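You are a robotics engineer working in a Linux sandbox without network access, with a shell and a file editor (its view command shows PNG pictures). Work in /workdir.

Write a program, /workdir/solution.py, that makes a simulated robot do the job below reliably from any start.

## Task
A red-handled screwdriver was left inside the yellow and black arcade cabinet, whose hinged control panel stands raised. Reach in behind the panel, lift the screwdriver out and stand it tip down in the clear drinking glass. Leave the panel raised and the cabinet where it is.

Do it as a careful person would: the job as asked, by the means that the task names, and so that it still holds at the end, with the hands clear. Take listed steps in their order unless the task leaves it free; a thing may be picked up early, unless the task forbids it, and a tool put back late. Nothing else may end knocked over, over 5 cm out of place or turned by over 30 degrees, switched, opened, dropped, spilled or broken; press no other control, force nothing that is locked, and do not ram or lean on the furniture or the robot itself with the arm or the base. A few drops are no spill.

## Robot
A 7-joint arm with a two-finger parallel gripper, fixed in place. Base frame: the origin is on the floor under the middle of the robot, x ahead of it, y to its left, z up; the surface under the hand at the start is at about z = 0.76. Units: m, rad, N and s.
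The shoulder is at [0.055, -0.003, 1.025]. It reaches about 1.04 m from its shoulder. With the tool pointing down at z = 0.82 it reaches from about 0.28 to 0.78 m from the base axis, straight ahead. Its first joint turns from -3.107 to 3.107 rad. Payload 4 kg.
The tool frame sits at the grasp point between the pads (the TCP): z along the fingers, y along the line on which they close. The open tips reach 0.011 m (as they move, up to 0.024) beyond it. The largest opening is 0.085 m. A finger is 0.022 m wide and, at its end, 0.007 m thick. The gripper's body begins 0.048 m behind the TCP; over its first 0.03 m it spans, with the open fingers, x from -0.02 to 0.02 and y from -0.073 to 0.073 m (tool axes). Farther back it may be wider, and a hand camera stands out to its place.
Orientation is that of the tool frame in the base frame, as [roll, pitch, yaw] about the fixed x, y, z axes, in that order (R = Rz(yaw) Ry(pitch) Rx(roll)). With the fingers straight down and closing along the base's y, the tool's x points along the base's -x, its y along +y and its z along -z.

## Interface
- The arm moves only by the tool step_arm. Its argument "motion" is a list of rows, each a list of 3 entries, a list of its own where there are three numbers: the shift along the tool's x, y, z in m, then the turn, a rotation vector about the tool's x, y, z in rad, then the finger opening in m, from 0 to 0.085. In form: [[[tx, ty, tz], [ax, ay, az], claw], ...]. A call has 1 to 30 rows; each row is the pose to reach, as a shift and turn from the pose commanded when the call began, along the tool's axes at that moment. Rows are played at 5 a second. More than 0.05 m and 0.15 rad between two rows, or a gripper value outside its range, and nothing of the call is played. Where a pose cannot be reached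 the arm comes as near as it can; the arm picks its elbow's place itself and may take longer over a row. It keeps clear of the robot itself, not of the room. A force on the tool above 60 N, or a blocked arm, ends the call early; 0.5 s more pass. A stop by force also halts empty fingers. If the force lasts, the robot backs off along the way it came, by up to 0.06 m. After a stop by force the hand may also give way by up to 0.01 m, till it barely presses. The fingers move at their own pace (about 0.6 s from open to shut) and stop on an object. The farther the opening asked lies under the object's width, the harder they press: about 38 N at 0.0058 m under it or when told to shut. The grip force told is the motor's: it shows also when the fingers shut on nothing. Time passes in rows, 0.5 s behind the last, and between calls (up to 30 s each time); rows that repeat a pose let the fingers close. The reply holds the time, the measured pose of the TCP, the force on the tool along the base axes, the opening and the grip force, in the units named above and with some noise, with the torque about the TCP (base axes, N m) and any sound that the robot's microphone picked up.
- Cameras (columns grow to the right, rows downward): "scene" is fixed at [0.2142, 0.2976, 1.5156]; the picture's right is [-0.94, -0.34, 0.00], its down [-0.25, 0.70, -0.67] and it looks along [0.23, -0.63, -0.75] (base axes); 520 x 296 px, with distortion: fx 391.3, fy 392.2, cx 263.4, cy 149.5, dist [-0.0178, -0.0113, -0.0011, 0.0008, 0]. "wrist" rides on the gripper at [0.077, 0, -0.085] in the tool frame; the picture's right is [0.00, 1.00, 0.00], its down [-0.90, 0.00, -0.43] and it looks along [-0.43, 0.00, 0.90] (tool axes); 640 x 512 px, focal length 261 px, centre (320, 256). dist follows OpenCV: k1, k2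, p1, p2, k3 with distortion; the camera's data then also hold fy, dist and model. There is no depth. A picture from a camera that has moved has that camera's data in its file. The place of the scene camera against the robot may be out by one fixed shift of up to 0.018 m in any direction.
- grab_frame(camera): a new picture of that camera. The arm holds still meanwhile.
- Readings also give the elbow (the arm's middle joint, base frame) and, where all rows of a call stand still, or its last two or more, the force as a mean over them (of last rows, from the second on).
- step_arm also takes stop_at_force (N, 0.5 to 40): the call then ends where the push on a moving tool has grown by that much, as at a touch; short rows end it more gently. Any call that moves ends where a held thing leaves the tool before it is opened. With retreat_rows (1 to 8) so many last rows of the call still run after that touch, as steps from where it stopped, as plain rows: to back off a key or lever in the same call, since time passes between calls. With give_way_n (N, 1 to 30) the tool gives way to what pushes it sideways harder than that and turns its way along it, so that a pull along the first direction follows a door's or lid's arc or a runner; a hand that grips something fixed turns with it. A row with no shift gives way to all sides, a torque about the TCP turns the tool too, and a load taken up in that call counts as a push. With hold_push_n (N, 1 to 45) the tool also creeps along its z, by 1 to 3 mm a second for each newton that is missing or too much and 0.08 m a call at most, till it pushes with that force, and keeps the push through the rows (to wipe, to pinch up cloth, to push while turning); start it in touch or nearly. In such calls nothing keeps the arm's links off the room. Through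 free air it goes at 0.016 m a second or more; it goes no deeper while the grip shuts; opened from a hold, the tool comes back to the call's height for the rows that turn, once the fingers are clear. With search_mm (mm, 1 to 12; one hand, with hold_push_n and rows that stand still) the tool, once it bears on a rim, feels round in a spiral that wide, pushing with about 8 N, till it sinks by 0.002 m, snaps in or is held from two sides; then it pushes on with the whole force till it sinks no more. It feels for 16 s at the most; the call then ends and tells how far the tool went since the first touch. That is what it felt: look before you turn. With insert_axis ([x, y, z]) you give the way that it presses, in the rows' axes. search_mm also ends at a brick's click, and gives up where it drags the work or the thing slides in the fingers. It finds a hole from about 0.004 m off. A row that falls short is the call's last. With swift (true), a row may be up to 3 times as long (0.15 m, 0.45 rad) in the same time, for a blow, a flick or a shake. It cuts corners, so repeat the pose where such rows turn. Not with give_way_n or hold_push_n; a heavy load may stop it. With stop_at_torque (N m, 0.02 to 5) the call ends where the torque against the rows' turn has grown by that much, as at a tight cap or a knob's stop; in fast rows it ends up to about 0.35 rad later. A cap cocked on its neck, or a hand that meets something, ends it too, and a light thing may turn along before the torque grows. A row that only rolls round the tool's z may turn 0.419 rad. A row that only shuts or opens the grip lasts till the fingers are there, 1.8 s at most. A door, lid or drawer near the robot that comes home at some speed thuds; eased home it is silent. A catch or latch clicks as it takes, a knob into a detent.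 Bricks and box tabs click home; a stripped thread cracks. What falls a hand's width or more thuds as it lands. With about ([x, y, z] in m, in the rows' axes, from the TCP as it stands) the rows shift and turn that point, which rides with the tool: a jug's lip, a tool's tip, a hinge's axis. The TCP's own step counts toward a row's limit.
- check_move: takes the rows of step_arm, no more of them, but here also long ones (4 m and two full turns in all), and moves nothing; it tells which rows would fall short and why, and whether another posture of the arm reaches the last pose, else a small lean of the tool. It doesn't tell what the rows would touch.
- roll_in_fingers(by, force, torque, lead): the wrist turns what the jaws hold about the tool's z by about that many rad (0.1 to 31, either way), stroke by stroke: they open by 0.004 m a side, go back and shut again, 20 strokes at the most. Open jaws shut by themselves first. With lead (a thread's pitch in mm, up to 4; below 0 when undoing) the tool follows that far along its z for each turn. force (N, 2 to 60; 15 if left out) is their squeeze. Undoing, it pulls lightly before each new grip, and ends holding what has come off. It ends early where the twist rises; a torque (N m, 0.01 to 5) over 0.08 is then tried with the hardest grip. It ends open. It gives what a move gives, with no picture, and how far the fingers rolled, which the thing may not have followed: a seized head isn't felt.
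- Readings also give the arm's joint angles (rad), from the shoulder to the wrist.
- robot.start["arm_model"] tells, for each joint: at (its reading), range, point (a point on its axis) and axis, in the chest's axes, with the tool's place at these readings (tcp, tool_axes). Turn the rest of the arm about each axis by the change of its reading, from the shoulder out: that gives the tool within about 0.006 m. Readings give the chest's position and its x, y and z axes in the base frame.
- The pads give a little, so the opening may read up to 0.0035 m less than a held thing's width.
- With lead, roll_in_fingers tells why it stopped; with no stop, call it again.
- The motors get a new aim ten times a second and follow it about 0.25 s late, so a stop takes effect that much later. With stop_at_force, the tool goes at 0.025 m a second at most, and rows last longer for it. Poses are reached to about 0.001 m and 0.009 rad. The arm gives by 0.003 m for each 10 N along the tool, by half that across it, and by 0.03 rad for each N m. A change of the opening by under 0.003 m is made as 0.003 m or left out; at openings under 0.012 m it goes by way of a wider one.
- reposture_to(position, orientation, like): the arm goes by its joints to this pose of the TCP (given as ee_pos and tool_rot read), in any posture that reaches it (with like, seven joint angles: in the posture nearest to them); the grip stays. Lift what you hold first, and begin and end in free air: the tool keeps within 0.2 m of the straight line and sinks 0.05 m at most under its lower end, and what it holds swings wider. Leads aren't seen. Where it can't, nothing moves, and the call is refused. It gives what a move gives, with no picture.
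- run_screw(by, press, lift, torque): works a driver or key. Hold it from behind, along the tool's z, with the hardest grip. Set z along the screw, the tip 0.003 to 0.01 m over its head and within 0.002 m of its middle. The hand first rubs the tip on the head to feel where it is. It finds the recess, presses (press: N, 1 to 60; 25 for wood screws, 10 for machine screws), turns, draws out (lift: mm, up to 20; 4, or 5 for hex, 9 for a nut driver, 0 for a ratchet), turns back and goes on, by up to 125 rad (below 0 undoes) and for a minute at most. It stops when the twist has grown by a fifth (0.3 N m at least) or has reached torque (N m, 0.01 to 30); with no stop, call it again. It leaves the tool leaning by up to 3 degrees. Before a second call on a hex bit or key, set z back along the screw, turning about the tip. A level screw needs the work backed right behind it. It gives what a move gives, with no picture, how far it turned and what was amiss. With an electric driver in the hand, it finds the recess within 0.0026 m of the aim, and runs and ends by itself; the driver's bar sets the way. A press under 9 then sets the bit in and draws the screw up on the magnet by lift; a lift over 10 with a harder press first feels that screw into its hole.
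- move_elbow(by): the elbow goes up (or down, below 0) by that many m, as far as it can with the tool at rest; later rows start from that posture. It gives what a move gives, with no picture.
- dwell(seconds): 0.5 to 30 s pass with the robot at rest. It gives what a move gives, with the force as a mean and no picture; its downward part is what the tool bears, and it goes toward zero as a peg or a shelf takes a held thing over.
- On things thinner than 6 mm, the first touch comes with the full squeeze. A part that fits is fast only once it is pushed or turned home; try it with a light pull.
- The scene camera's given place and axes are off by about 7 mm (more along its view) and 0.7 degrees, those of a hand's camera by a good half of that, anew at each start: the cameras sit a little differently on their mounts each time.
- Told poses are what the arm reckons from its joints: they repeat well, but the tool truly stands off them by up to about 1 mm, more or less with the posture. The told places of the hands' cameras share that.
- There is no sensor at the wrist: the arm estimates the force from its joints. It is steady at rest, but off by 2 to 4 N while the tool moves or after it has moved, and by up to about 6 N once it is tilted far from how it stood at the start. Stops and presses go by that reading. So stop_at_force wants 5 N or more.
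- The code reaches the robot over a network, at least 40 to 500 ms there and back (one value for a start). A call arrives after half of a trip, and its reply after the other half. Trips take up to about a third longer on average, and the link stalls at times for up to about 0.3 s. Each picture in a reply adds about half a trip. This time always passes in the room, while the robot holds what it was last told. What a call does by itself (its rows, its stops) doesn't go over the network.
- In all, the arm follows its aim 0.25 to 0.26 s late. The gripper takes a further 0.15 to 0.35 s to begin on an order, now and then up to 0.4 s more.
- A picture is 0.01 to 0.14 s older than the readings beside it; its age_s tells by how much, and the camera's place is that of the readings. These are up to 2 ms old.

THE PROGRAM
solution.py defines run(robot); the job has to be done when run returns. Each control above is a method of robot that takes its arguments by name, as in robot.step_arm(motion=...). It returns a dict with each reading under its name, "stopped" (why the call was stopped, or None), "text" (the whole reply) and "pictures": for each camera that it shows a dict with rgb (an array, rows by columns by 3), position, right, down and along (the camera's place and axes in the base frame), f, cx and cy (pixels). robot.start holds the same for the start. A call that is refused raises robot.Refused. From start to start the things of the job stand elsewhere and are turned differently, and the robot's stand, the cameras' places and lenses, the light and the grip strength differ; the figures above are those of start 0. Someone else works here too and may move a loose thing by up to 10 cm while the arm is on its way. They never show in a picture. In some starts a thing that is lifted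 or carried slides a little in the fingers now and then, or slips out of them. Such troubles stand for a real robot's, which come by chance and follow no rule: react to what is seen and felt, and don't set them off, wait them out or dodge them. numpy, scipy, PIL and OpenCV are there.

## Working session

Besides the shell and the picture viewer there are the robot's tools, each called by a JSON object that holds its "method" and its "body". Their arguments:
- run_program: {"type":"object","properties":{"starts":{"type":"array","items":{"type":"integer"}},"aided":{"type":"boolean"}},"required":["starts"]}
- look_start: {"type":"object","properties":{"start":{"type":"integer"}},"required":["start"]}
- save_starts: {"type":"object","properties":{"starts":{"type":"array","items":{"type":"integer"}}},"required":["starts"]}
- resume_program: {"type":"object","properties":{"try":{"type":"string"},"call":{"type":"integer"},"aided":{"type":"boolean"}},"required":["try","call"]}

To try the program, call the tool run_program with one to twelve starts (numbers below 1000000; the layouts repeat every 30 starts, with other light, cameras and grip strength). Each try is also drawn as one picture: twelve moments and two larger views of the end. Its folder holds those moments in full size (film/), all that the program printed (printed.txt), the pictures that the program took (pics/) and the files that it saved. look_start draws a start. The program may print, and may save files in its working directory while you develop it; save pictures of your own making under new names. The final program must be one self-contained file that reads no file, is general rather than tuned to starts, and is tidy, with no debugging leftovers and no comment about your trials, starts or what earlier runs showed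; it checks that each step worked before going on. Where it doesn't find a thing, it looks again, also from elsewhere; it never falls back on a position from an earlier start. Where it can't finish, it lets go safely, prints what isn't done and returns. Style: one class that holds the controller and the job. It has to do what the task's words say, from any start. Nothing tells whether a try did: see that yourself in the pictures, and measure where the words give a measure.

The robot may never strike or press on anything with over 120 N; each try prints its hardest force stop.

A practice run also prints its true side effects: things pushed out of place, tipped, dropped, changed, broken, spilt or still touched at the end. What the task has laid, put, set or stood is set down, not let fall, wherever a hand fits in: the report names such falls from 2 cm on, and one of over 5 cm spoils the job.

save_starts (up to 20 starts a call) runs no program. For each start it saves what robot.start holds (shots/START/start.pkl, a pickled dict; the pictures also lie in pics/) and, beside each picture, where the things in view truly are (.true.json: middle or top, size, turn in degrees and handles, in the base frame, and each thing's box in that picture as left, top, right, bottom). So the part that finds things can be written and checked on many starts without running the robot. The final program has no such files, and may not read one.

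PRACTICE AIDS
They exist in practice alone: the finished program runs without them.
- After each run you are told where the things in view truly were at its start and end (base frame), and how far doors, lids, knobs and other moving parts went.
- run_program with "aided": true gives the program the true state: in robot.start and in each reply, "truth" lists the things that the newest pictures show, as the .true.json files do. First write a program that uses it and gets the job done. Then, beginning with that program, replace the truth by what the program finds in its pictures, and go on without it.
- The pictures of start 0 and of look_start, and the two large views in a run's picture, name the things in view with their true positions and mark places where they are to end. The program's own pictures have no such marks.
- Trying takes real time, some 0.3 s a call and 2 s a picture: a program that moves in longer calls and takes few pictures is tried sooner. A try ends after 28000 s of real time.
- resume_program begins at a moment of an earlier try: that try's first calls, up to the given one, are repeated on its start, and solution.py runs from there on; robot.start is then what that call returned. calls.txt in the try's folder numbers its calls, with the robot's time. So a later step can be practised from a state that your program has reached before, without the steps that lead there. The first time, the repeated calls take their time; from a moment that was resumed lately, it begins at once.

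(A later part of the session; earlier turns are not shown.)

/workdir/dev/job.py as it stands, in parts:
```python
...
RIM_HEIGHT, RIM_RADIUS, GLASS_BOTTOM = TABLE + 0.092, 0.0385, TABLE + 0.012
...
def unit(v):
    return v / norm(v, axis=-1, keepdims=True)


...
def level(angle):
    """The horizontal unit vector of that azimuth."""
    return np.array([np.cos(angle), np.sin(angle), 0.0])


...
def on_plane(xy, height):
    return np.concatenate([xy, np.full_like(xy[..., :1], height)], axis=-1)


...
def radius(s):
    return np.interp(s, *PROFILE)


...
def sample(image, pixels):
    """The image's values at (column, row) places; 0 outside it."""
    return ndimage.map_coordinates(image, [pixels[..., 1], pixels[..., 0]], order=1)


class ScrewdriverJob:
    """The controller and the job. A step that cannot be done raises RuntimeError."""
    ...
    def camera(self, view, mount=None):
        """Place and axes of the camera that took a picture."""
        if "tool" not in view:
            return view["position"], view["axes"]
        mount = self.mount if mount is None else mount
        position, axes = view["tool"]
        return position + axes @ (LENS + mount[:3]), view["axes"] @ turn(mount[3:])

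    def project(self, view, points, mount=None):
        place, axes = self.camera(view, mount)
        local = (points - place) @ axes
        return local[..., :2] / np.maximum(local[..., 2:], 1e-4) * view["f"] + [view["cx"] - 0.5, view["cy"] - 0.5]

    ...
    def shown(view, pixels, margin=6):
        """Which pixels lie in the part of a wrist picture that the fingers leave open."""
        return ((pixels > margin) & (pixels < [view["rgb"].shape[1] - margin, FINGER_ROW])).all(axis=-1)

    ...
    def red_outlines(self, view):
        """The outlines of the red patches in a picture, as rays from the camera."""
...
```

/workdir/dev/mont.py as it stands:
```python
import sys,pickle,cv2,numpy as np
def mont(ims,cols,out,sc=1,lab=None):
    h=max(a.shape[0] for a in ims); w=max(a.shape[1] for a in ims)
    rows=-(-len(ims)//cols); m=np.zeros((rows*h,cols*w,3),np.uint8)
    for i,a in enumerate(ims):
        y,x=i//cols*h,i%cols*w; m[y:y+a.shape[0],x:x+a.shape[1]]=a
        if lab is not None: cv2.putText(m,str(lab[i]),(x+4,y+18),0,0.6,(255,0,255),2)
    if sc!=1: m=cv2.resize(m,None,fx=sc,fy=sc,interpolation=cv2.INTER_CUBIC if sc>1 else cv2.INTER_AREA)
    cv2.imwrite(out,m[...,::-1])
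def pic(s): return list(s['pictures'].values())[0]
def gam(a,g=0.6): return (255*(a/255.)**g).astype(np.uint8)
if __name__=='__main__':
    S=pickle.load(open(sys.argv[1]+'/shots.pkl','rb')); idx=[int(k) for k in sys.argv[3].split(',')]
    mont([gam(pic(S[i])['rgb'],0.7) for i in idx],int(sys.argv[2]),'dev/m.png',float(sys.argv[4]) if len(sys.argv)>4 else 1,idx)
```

```bash
cd /workdir && grep -v '^    #' runs/010_start12/log.txt | cut -c1-230 | tail -n +14
```

```text
fit_cabinet ((V3,V4,V5,V6),(12,6,3)) -> True [0.6158 -0.6004 0.0001 0.5251][0.0007 -0.0002 0.0052 -0.0009 -0.0038 -0.0069] 0.2s
fit_cabinet ((V3,V4,V5,V6),(2.5000)) -> True [0.6158 -0.6004 0.0001 0.5248][0.0007 -0.0002 0.0053 -0.0009 -0.0039 -0.0067] 0.1s
  look V7 wrist #18 ([0.661, -0.536, 0.793], 87) [0.318, -0.431, 0.806]
see_glass (V7) -> [0.3207 -0.4306]  0.1s
  look V8 wrist #20 ([0.661, -0.536, 0.793], 87) [0.318, -0.431, 0.806]
see_glass (V8) -> [0.3184 -0.4313]  0.2s
  look V9 wrist #22 ([0.661, -0.536, 0.793], 87) [0.318, -0.431, 0.806]
see_driver (V9) -> ([0.5952 -0.5345 0.7967],[0.9987 -0.0129 -0.0487]) centre [0.6621 -0.5353 0.7934] 0.9s
plan_grasp (([0.5952 -0.5345 0.7967],[0.9987 -0.0129 -0.0487])) -> (0.0690,[-0.4705 -0.1029 0.3452],0.0045)  15.3s
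way_out  -> [27] gaps [5.0, 5.2, 7.3, 8.9, 10.5, 14.7, 17.7, 17.8] 1.8s
  look V10 wrist #27 ([0.661, -0.536, 0.793], 87) [0.318, -0.431, 0.806]
see_driver (V10) -> ([0.5939 -0.5357 0.7967],[0.9985 -0.0076 -0.0545]) centre [0.6608 -0.5362 0.7930] 0.4s
way_out  -> [27] gaps [5.0, 5.1, 7.4, 9.1, 10.7, 14.9, 18.1, 19.0] 1.1s
!! STOP stopped in row 12: the held thing left the tool; the commanded pose is now the measured one | t: 92.8 ee_pos: [0.6582, -0.5351, 0.8912] tool_rot: [3.14, -0.326, -0.55] ft_force: [1.0, -0.7, 0.8] moment: [0.1, 0.32, -0.21] 
pick_up (([0.5952 -0.5345 0.7967],[0.9987 -0.0129 -0.0487])) -> None held ([-0.0649 0.0000 -0.0033],[0.9412 -0.0000 0.3378]) 48.2s
  look V11 wrist #34 ([0.706, -0.541, 0.796], 91) [0.318, -0.431, 0.806]
see_driver (V11) -> ([0.6432 -0.5262 0.7964],[0.9759 -0.2116 -0.0525]) centre [0.7086 -0.5404 0.7928] 0.7s
plan_grasp (([0.6432 -0.5262 0.7964],[0.9759 -0.2116 -0.0525])) -> (0.0180,[-0.3344 0.0625 0.2561],0.0045)  5.4s
way_out  -> [27] gaps [4.4, 5.7, 7.5, 8.8, 10.1, 13.4, 16.1, 18.3] 1.3s
  look V12 wrist #40 ([0.706, -0.541, 0.796], 91) [0.318, -0.431, 0.806]
see_driver (V12) -> ([0.6415 -0.5265 0.7964],[0.9781 -0.2028 -0.0464]) centre [0.7070 -0.5401 0.7933] 0.4s
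way_out  -> [27] gaps [4.4, 5.8, 7.4, 9.0, 10.6, 13.4, 15.7, 17.0] 1.0s
!! STOP stopped in row 11: the held thing left the tool; the commanded pose is now the measured one | t: 131.8 ee_pos: [0.6575, -0.5372, 0.8713] tool_rot: [-3.135, -0.296, -0.606] ft_force: [0.0, -3.1, -0.3] moment: [0.5, 0.07, 0.
pick_up (([0.6432 -0.5262 0.7964],[0.9759 -0.2116 -0.0525])) -> None held ([-0.0174 0.0000 0.0099],[0.9447 -0.0000 0.3279]) 38.4s
  look V13 wrist #47 ([0.712, -0.535, 0.796], 90) [0.318, -0.431, 0.806]
see_driver (V13) -> ([0.6512 -0.5147 0.7965],[0.9498 -0.3091 -0.0487]) centre [0.7148 -0.5354 0.7932] 0.7s
plan_grasp (([0.6512 -0.5147 0.7965],[0.9498 -0.3091 -0.0487])) -> (0.0180,[-0.0470 -0.0824 0.4108],0.0045)  5.2s
way_out  -> [27] gaps [4.1, 4.1, 6.5, 8.2, 9.6, 14.1, 20.6, 20.9] 1.4s
  look V14 wrist #53 ([0.712, -0.535, 0.796], 90) [0.318, -0.431, 0.806]
see_driver (V14) -> ([0.6493 -0.5149 0.7967],[0.9502 -0.3083 -0.0467]) centre [0.7129 -0.5356 0.7936] 0.6s
way_out  -> [27] gaps [4.1, 3.6, 6.1, 8.1, 9.8, 15.6, 17.7, 14.9] 1.1s
pick_up (([0.6512 -0.5147 0.7965],[0.9498 -0.3091 -0.0487])) -> None held ([-0.0165 0.0000 0.0098],[0.8978 -0.0000 0.4405]) 44.4s
plan_insertion () -> (([0.3306 -0.3978 1.0014],R),([0.3258 -0.4109 0.8914],R))  0.0s
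  look V15 wrist #62 ([0.329, -0.401, 0.951], 23) [0.318, -0.431, 0.806]
see_glass (V15) -> None  0.1s
  look V16 wrist #64 ([0.306, -0.41, 1.044], 70) [0.318, -0.431, 0.806]
see_glass (V16) -> [0.3187 -0.4311]  0.1s
plan_insertion () -> (([0.3309 -0.3976 1.0014],R),([0.3261 -0.4107 0.8914],R))  0.0s
  look V17 wrist #66 ([0.33, -0.399, 0.952], 22) [0.318, -0.431, 0.806]
see_glass (V17) -> [0.3183 -0.4313]  0.1s
see_near (V17,([0.3373 -0.3797 1.0039],[-0.1429 -0.3853 -0.9116]),0.0050) -> ([0.3386 -0.3728 1.0133],[-0.1293 -0.3848 -0.9139]) centre [0.3299 -0.3986 0.9520] 0.2s
check_hold (V17) -> True held ([-0.0278 0.0012 0.0071],[0.8952 -0.0127 0.4455]) 0.2s
plan_insertion () -> None  0.0s
plan_insertion () -> None  0.0s
stand_in_glass () -> None  21.8s
plan_lay_down () -> ([0.4173 -0.2439 0.7917],R)  0.1s
  look V18 wrist #68 ([0.388, -0.272, 0.971], 84) [0.318, -0.431, 0.806]
see_glass (V18) -> [0.3194 -0.4300]  0.1s
see_near (V18,([0.4322 -0.2278 0.9742],[-0.7083 -0.7040 -0.0529]),0.0050) -> ([0.4350 -0.2249 0.9753],[-0.7051 -0.7018 -0.1015]) centre [0.3878 -0.2719 0.9685] 0.2s
check_hold (V18) -> True held ([-0.0311 0.0013 0.0045],[0.8724 -0.0130 0.4886]) 0.2s
lay_down () -> [0.4169 -0.2441 0.7914]  15.2s
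  look V19 wrist #75 ([0.389, -0.272, 0.77], 87) [0.318, -0.431, 0.806]
see_driver (V19) -> ([0.4365 -0.2248 0.7733],[-0.7083 -0.7040 -0.0520]) centre [0.3891 -0.2720 0.7698] 0.3s
plan_grasp (([0.4365 -0.2248 0.7733],[-0.7083 -0.7040 -0.0520])) -> (0.0180,[0.0055 -0.0012 0.3970],0.0090)  0.2s
way_out  -> [18] gaps [60.0, 60.0, 60.0, 60.0, 60.0, 60.0, 60.0, 60.0] 0.0s
  look V20 wrist #80 ([0.389, -0.272, 0.77], 87) [0.318, -0.431, 0.806]
see_driver (V20) -> ([0.4356 -0.2246 0.7726],[-0.7057 -0.7066 -0.0512]) centre [0.3884 -0.2720 0.7692] 0.5s
way_out  -> [18] gaps [60.0, 60.0, 60.0, 60.0, 60.0, 60.0, 60.0, 60.0] 0.0s
pick_up (([0.4365 -0.2248 0.7733],[-0.7083 -0.7040 -0.0520])) -> None held ([-0.0162 -0.0000 0.0086],[0.9004 0.0000 0.4350]) 20.7s
plan_insertion () -> (([0.3319 -0.3955 1.0005],R),([0.3271 -0.4087 0.8905],R))  0.0s
  look V21 wrist #87 ([0.329, -0.403, 0.944], 23) [0.318, -0.431, 0.806]
see_glass (V21) -> None  0.1s
  look V22 wrist #89 ([0.309, -0.414, 1.043], 70) [0.318, -0.431, 0.806]
see_glass (V22) -> [0.3189 -0.4304]  0.1s
plan_insertion () -> (([0.3315 -0.3960 1.0005],R),([0.3267 -0.4091 0.8905],R))  0.0s
  look V23 wrist #91 ([0.328, -0.402, 0.945], 23) [0.318, -0.431, 0.806]
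see_glass (V23) -> [0.3185 -0.4311]  0.1s
see_near (V23,([0.3374 -0.3788 1.0040],[-0.1384 -0.3836 -0.9131]),0.0050) -> ([0.3376 -0.3760 1.0061],[-0.1290 -0.3616 -0.9234]) centre [0.3289 -0.4002 0.9442] 0.2s
check_hold (V23) -> True held ([-0.0197 0.0008 0.0088],[0.8888 -0.0012 0.4583]) 0.2s
plan_insertion () -> (([0.2853 -0.4244 0.9989],R),([0.2991 -0.4269 0.8889],R))  0.0s
plan_insertion () -> (([0.2853 -0.4244 0.9989],R),([0.2991 -0.4269 0.8889],R))  0.0s
  look V24 wrist #94 ([0.292, -0.425, 0.947], 23) [0.318, -0.431, 0.806]
see_glass (V24) -> [0.3187 -0.4307]  0.1s
see_near (V24,([0.2647 -0.4211 1.0037],[0.4019 -0.0703 -0.9130]),0.0050) -> ([0.2625 -0.4211 1.0058],[0.4658 -0.0732 -0.8818]) centre [0.2937 -0.4260 0.9467] 0.2s
check_hold (V24) -> True held ([-0.0226 0.0012 0.0085],[0.9189 -0.0097 0.3945]) 0.2s
plan_insertion () -> (([0.3429 -0.4521 0.9953],R),([0.3321 -0.4431 0.8853],R))  0.0s
plan_insertion () -> (([0.3429 -0.4521 0.9953],R),([0.3321 -0.4431 0.8853],R))  0.0s
  look V25 wrist #97 ([0.343, -0.452, 0.946], 18) [0.318, -0.431, 0.806]
see_glass (V25) -> None  0.1s
  look V26 wrist #100 ([0.305, -0.408, 1.044], 68) [0.318, -0.431, 0.806]
see_glass (V26) -> [0.3185 -0.4310]  0.1s
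plan_insertion () -> (([0.3426 -0.4525 0.9953],R),([0.3319 -0.4435 0.8853],R))  0.0s
  look V27 wrist #103 ([0.343, -0.453, 0.948], 17) [0.318, -0.431, 0.806]
see_glass (V27) -> None  0.1s
  look V28 wrist #106 ([0.302, -0.403, 1.045], 67) [0.318, -0.431, 0.806]
see_glass (V28) -> [0.3197 -0.4311]  0.1s
stand_in_glass () -> None  70.4s
plan_lay_down () -> ([0.4205 -0.2409 0.7898],R)  0.1s
  look V29 wrist #108 ([0.393, -0.267, 0.967], 80) [0.318, -0.431, 0.806]
see_glass (V29) -> [0.3195 -0.4293]  0.1s
see_near (V29,([0.4320 -0.2268 0.9738],[-0.7027 -0.7100 -0.0483]),0.0050) -> ([0.4395 -0.2201 0.9758],[-0.7066 -0.7000 -0.1030]) centre [0.3922 -0.2670 0.9689] 0.2s
check_hold (V29) -> True held ([-0.0313 0.0006 0.0031],[0.8960 0.0004 0.4443]) 0.2s
plan_lay_down () -> ([0.4137 -0.2471 0.7894],R)  0.0s
  look V30 wrist #110 ([0.386, -0.275, 0.968], 83) [0.318, -0.431, 0.806]
see_glass (V30) -> [0.3192 -0.4297]  0.1s
see_near (V30,([0.4328 -0.2275 0.9737],[-0.7097 -0.7027 -0.0509]),0.0050) -> ([0.4325 -0.2272 0.9739],[-0.7047 -0.7056 -0.0745]) centre [0.3853 -0.2745 0.9689] 0.2s
check_hold (V30) -> True held ([-0.0313 0.0010 0.0029],[0.8852 -0.0050 0.4653]) 0.2s
lay_down () -> [0.4136 -0.2471 0.7896]  21.4s
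  look V31 wrist #117 ([0.387, -0.273, 0.77], 87) [0.318, -0.431, 0.806]
see_driver (V31) -> ([0.4343 -0.2255 0.7733],[-0.7024 -0.7098 -0.0521]) centre [0.3873 -0.2731 0.7698] 0.2s
plan_grasp (([0.4343 -0.2255 0.7733],[-0.7024 -0.7098 -0.0521])) -> (0.0180,[0.0075 -0.0453 0.4931],0.0090)  0.1s
way_out  -> [18] gaps [60.0, 60.0, 60.0, 60.0, 60.0, 60.0, 60.0, 60.0] 0.1s
  look V32 wrist #122 ([0.387, -0.273, 0.77], 87) [0.318, -0.431, 0.806]
see_driver (V32) -> ([0.4336 -0.2255 0.7729],[-0.7011 -0.7111 -0.0525]) centre [0.3866 -0.2731 0.7694] 0.3s
way_out  -> [18] gaps [60.0, 60.0, 60.0, 60.0, 60.0, 60.0, 60.0, 60.0] 0.0s
pick_up (([0.4343 -0.2255 0.7733],[-0.7024 -0.7098 -0.0521])) -> None held ([-0.0153 -0.0000 0.0090],[0.8588 0.0000 0.5123]) 25.8s
plan_insertion () -> (([0.2828 -0.4233 1.0029],R),([0.2966 -0.4257 0.8929],R))  0.0s
  look V33 wrist #130 ([0.292, -0.425, 0.943], 24) [0.318, -0.431, 0.806]
see_glass (V33) -> [0.3183 -0.4310]  0.1s
see_near (V33,([0.2644 -0.4203 1.0041],[0.3997 -0.0726 -0.9138]),0.0050) -> ([0.2631 -0.4211 1.0027],[0.4473 -0.0691 -0.8917]) centre [0.2931 -0.4257 0.9429] 0.2s
check_hold (V33) -> True held ([-0.0154 0.0010 0.0108],[0.8839 -0.0118 0.4677]) 0.2s
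plan_insertion () -> (([0.2831 -0.4240 1.0034],R),([0.2969 -0.4264 0.8934],R))  0.0s
stand_in_glass () -> ([0.2784 -0.4239 0.8952],[0.4012 -0.0705 -0.9134])  27.6s
  look V34 wrist #135 ([0.311, -0.429, 0.829], 34) [0.318, -0.431, 0.806]
see_near (V34,([0.2784 -0.4239 0.8952],[0.4012 -0.0705 -0.9134]),0.0100) -> ([0.2757 -0.4214 0.8838],[0.5157 -0.1118 -0.8494]) centre [0.3102 -0.4289 0.8268] 0.2s
stands_in_glass (([0.2784 -0.4239 0.8952],[0.4012 -0.0705 -0.9134])) -> True  1.4s
```

```bash
cd /workdir && cat > dev/v.py <<'EOF'
import sys,time,pickle,glob; sys.path.insert(0,'dev')
from job import *
from mont import mont,gam
np.set_printoptions(precision=4,suppress=True,linewidth=200)
class Fake:
    start=pickle.load(open('shots/0/start.pkl','rb'))
J=ScrewdriverJob(Fake)
def load(run):
    r,_,s=str(run).partition('.')
    return pickle.load(open(glob.glob(f'runs/{int(r):03d}_start{s or "*"}/views.pkl')[0],'rb'))
def use(v):
    d=v['dbg']; J.cabinet=d['cabinet']; J.mount=d['mount'].copy(); J.glass=d['glass']; J.held=d['held']
def draw(v):
    use(v); a=gam(v['rgb'],0.8).copy()
    if 'tool' in v:
        dot=lambda q,c:cv2.circle(a,tuple(np.round(q).clip(-99,999).astype(int).tolist()),0,c,-1)
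        for r in J.red_outlines(v):
            for q in J.project(v,J.camera(v)[0]+r): dot(q,(0,255,0))
        if J.held is not None:
            p,R=v['tool']; D=(p+R@J.held[0],R@J.held[1]); side=unit(np.cross(D[1],D[0]-J.camera(v)[0]))
            for s in np.arange(0,.134,.002):
                for k in (1,-1): dot(J.project(v,D[0]+s*D[1]+k*side*radius(s)),(0,200,255))
    return a
if __name__=='__main__':
    L=[a.split(':') for a in sys.argv[3:]]; C={r:load(r) for r,_ in L}
    mont([draw(C[r][int(i)]) for r,i in L],int(sys.argv[1]),'dev/m.png',float(sys.argv[2]),sys.argv[3:])
EOF
python dev/v.py 3 0.8 10.27:1 10.27:3 10.25:7 10.25:8 10.12:15 10.12:25; grep '^    #' runs/010_start27/log.txt | head -8; grep '^    #' runs/010_start25/log.txt | sed -n 8,12p
```

```text
    #1 t3.0 1  [0.4175, 0.2248, 1.0828] F [0.0, 0.4, -0.3] w 0.0399 q [0.18, 0.31, -0.54, 1.41, 0.16, 1.46, 2.43] e [0.18, 0.02, 1.43]
    #2 t3.9 1  [0.4175, 0.2248, 1.0828] F [-0.1, 0.2, -0.2] w 0.0399 q [0.18, 0.31, -0.54, 1.41, 0.16, 1.46, 2.43] e [0.18, 0.02, 1.43]
    #3 t5.3 4  [0.382, 0.2026, 1.0999] F [-0.6, 1.2, 0.4] w 0.0399 q [0.12, 0.2, -0.55, 1.49, 0.1, 1.48, 2.48] e [0.14, 0.0, 1.44]
    #5 t14.3 25  [0.4154, 0.1695, 1.1182] F [-0.8, 0.9, 1.1] w 0.0399 q [-0.1, -0.24, -0.4, 2.0, -0.24, 0.76, 0.54] e [-0.04, 0.0, 1.43]
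    #6 t16.0 5  [0.4198, 0.1653, 1.1204] F [-0.6, 0.7, -0.6] w 0.0399 q [-0.16, -0.28, -0.4, 2.06, -0.34, 0.67, 0.35] e [-0.06, 0.01, 1.43]
    #9 t25.7 15  [0.7216, 0.3582, 1.0447] F [-0.4, -0.5, 1.0] w 0.0399 q [0.4, 1.04, -0.47, 0.25, 0.34, 1.56, -0.02] e [0.39, 0.14, 1.24]
    #11 t31.2 22  [0.1919, 0.3733, 1.1205] F [-0.1, 0.4, 1.1] w 0.0399 q [0.34, -0.33, -0.58, 2.06, -0.54, 0.73, 0.56] e [-0.07, -0.05, 1.42]
    #14 t45.1 25  [0.4553, 0.026, 1.1204] F [-0.4, 1.0, 1.0] w 0.0399 q [-0.3, -0.26, -0.25, 2.06, -0.22, 0.65, 0.23] e [-0.05, 0.03, 1.43]
    #14 t36.6 17  [0.1192, 0.6467, 0.9871] F [1.7, 0.4, 1.2] w 0.0405 q [1.34, 0.96, -0.58, 0.6, 0.5, 1.65, -1.56] e [0.14, 0.33, 1.27]
    #16 t41.9 20  [0.1315, 0.4029, 1.0751] F [2.3, -0.1, 0.8] w 0.0405 q [0.5, 0.34, -1.21, 1.59, 0.36, 1.31, -0.35] e [0.18, 0.06, 1.42]
    #18 t44.9 9  [0.0284, 0.3019, 1.0162] F [0.1, 1.4, 0.9] w 0.0405 q [-0.04, 0.18, -1.81, 2.0, 0.17, 1.05, -0.14] e [0.13, -0.02, 1.44]
    #20 t47.6 7  [-0.0093, 0.4006, 1.0739] F [0.0, -1.2, 1.8] w 0.0405 q [0.73, 0.35, -1.25, 1.61, 0.26, 1.26, -0.24] e [0.17, 0.08, 1.42]
    #22 t50.3 7  [0.0254, 0.304, 1.0154] F [-0.5, -0.4, 1.6] w 0.0405 q [-0.01, 0.16, -1.75, 2.0, 0.13, 1.05, -0.09] e [0.12, -0.01, 1.44]
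```

View /workdir/dev/m.png

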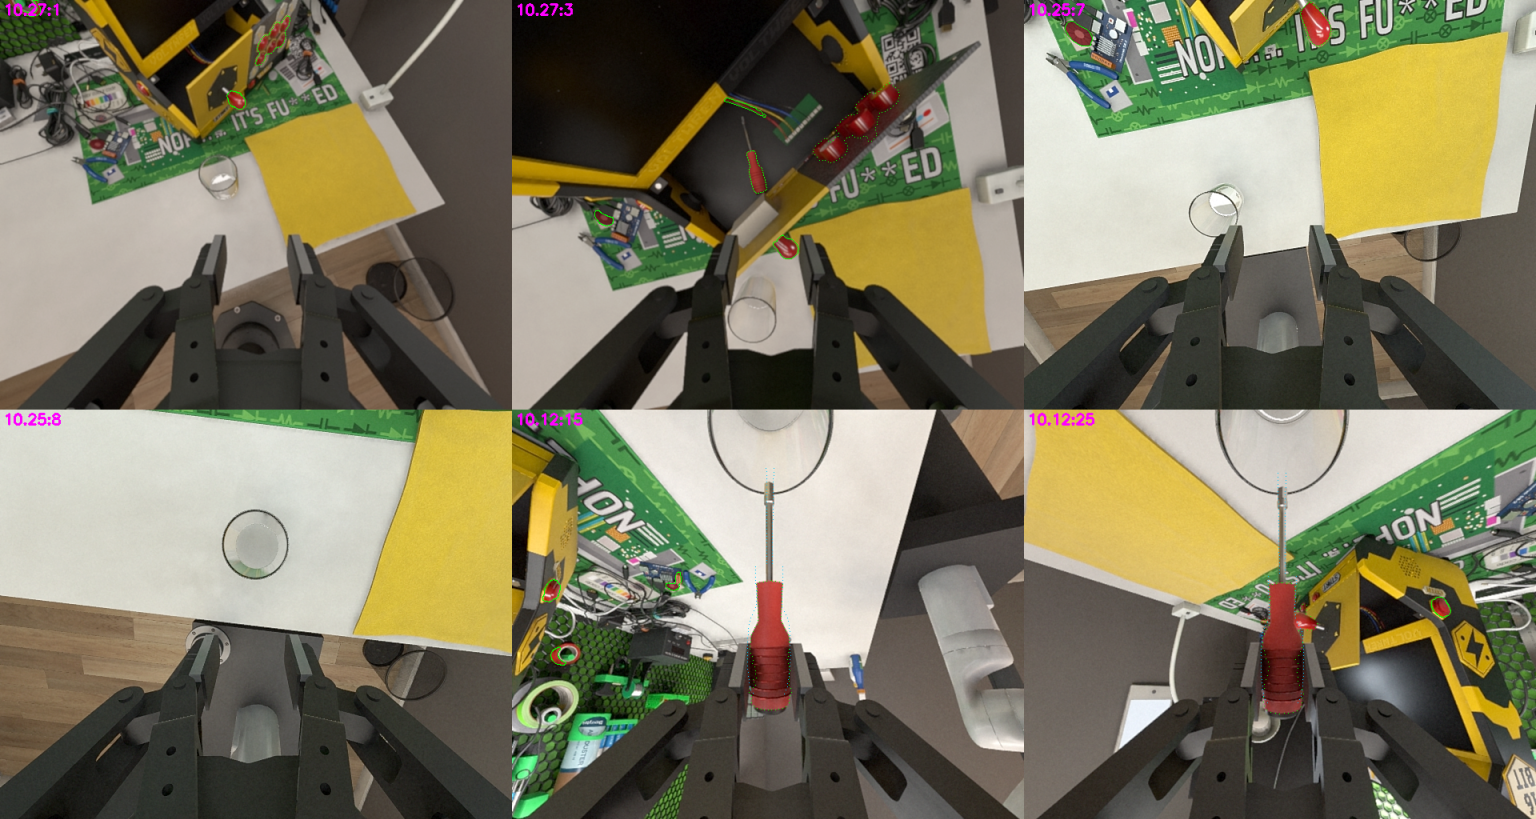

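```bash
cd /workdir && cat > dev/t6.py <<'EOF'
import sys; sys.path.insert(0,'dev')
from v import *
def rim(view,middle):
    grey = cv2.GaussianBlur(view["rgb"].astype(np.float32).mean(axis=2), (0, 0), 0.6) + 10
    spokes = np.array([level(a)[:2] for a in np.arange(72) * np.pi / 36])
    radii = RIM_RADIUS + np.arange(-24, 25) * 0.00025
    pixels = J.project(view, on_plane(middle + spokes[:, None] * radii[:, None], RIM_HEIGHT))
    profile = sample(grey, pixels) + 1
    dip = 1 - profile[:, 12:-12] / np.minimum(profile[:, :-24], profile[:, 24:])
    seen = J.shown(view, pixels).all(axis=1) & (dip.max(axis=1) > 0.06)
    rim = middle + spokes * radii[12:-12][dip.argmax(axis=1), None]
    c=optimize.least_squares(lambda c: norm(rim[seen] - c[:2], axis=1) - c[2], np.r_[middle,RIM_RADIUS],loss="cauchy", f_scale=0.0006, x_scale=0.001).x
    return seen.sum(), c, np.median(dip.max(axis=1)[seen]), np.median(abs(norm(rim[seen] - c[:2], axis=1) - c[2]))
for run in ['10.25','10.12','10.4','9']:
    V=load(run)
    for v in V:
        if 'tool' not in v or v['n']<7 or 'rinsing glass' not in v['dbg']['truth']: continue
        use(v); g=np.array(v['dbg']['truth']['rinsing glass']['centre'][:2])
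        try: print(run,v['n'],J.camera(v)[0],rim(v,g),g,J.mount[2])
        except Exception as e: pass
        if v['n']>12: break
EOF
python dev/t6.py | cut -c1-200
```

```text
10.25 7 [0.1446 0.4639 1.1657] (np.int64(43), array([0.0202, 0.3654, 0.038 ]), np.float32(0.5268315), np.float64(0.00018419073485583665)) [0.018 0.365] 0.003527892333017867
10.25 8 [0.0264 0.3644 1.1068] (np.int64(72), array([0.0169, 0.3646, 0.0373]), np.float32(0.5987571), np.float64(0.00013221287714360735)) [0.018 0.365] 0.003527892333017867
10.25 9 [-0.0099  0.463   1.1646] (np.int64(49), array([0.0166, 0.3673, 0.0377]), np.float32(0.44660336), np.float64(0.0002471716198648999)) [0.018 0.365] 0.003527892333017867
10.25 10 [0.0229 0.367  1.1056] (np.int64(72), array([0.0169, 0.3647, 0.0373]), np.float32(0.6138016), np.float64(0.00015325274692904248)) [0.018 0.365] 0.003527892333017867
10.25 11 [0.3915 0.3349 1.1662] (np.int64(0), array([0.018 , 0.365 , 0.0385]), np.float32(nan), np.float64(nan)) [0.018 0.365] 0.003527892333017867
10.25 12 [0.1282 0.3726 1.1662] (np.int64(72), array([0.0194, 0.3643, 0.0379]), np.float32(0.5265007), np.float64(0.00031629957552036653)) [0.018 0.365] 0.003527892333017867
10.25 13 [0.0255 0.3645 1.1058] (np.int64(72), array([0.0174, 0.365 , 0.0373]), np.float32(0.6064637), np.float64(0.00011858023396069117)) [0.018 0.365] 0.003527892333017867
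10.12 7 [ 0.5105 -0.3984  1.1652] (np.int64(41), array([ 0.3206, -0.4304,  0.0387]), np.float32(0.41315424), np.float64(0.0002715644627986277)) [ 0.318 -0.431] 0.005280001076804528
10.12 8 [ 0.3222 -0.4337  1.1046] (np.int64(72), array([ 0.3186, -0.4311,  0.0378]), np.float32(0.5069115), np.float64(0.00011525241012469434)) [ 0.318 -0.431] 0.005280001076804528
10.12 9 [ 0.623  -0.5002  1.0823] (np.int64(0), array([ 0.318 , -0.431 ,  0.0385]), np.float32(nan), np.float64(nan)) [ 0.318 -0.431] 0.005280001076804528
10.12 10 [ 0.6994 -0.5549  0.9923] (np.int64(0), array([ 0.318 , -0.431 ,  0.0385]), np.float32(nan), np.float64(nan)) [ 0.318 -0.431] 0.005280001076804528
10.12 11 [ 0.6199 -0.5081  1.0731] (np.int64(0), array([ 0.318 , -0.431 ,  0.0385]), np.float32(nan), np.float64(nan)) [ 0.318 -0.431] 0.005280001076804528
10.12 12 [ 0.6995 -0.5574  0.9914] (np.int64(0), array([ 0.318 , -0.431 ,  0.0385]), np.float32(nan), np.float64(nan)) [ 0.318 -0.431] 0.005280001076804528
10.12 13 [ 0.6195 -0.5086  1.0734] (np.int64(0), array([ 0.318 , -0.431 ,  0.0385]), np.float32(nan), np.float64(nan)) [ 0.318 -0.431] 0.005280001076804528
10.4 7 [ 0.443  -0.1637  1.166 ] (np.int64(72), array([ 0.3921, -0.0988,  0.038 ]), np.float32(0.3932942), np.float64(0.00022776848072346423)) [ 0.392 -0.098] 0.004701894654293694
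10.4 8 [ 0.3959 -0.1038  1.105 ] (np.int64(72), array([ 0.3919, -0.0979,  0.0376]), np.float32(0.5413939), np.float64(0.00015763761320295236)) [ 0.392 -0.098] 0.004701894654293694
10.4 9 [ 0.6497 -0.2484  1.1053] (np.int64(0), array([ 0.392 , -0.098 ,  0.0385]), np.float32(nan), np.float64(nan)) [ 0.392 -0.098] 0.004701894654293694
10.4 10 [ 0.7008 -0.2613  0.9908] (np.int64(0), array([ 0.392 , -0.098 ,  0.0385]), np.float32(nan), np.float64(nan)) [ 0.392 -0.098] 0.004701894654293694
10.4 15 [ 0.3945 -0.1021  1.1642] (np.int64(69), array([ 0.3917, -0.0977,  0.0378]), np.float32(0.42893952), np.float64(0.00016022526657499814)) [ 0.392 -0.098] 0.004701894654293694
9 7 [ 0.4429 -0.159   1.1709] (np.int64(72), array([ 0.392 , -0.0711,  0.0382]), np.float32(0.40211877), np.float64(0.00021460005711764277)) [ 0.393 -0.07 ] -0.00021727125833379273
9 8 [ 0.3946 -0.071   1.1106] (np.int64(72), array([ 0.3931, -0.0696,  0.0378]), np.float32(0.5490407), np.float64(0.0001330735874225178)) [ 0.393 -0.07 ] -0.00021727125833379273
9 9 [ 0.6465 -0.243   1.1107] (np.int64(0), array([ 0.393 , -0.07  ,  0.0385]), np.float32(nan), np.float64(nan)) [ 0.393 -0.07 ] -0.00021727125833379273
9 10 [ 0.7151 -0.2808  0.9787] (np.int64(0), array([ 0.393 , -0.07  ,  0.0385]), np.float32(nan), np.float64(nan)) [ 0.393 -0.07 ] -0.00021727125833379273
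9 11 [ 0.701  -0.2579  0.9942] (np.int64(0), array([ 0.393 , -0.07  ,  0.0385]), np.float32(nan), np.float64(nan)) [ 0.393 -0.07 ] -0.00021727125833379273
9 16 [ 0.3947 -0.0687  1.1702] (np.int64(62), array([ 0.3929, -0.0696,  0.0378]), np.float32(0.4286642), np.float64(0.0001340788664666269)) [ 0.393 -0.07 ] -0.00021727125833379273
numpy/_core/fromnumeric.py:3860: RuntimeWarning: Mean of empty slice.
  return _methods._mean(a, axis=axis, dtype=dtype,
numpy/_core/_methods.py:144: RuntimeWarning: invalid value encountered in divide
  ret = ret.dtype.type(ret / rcount)
numpy/_core/_methods.py:144: RuntimeWarning: invalid value encountered in scalar divide
  ret = ret.dtype.type(ret / rcount)
```

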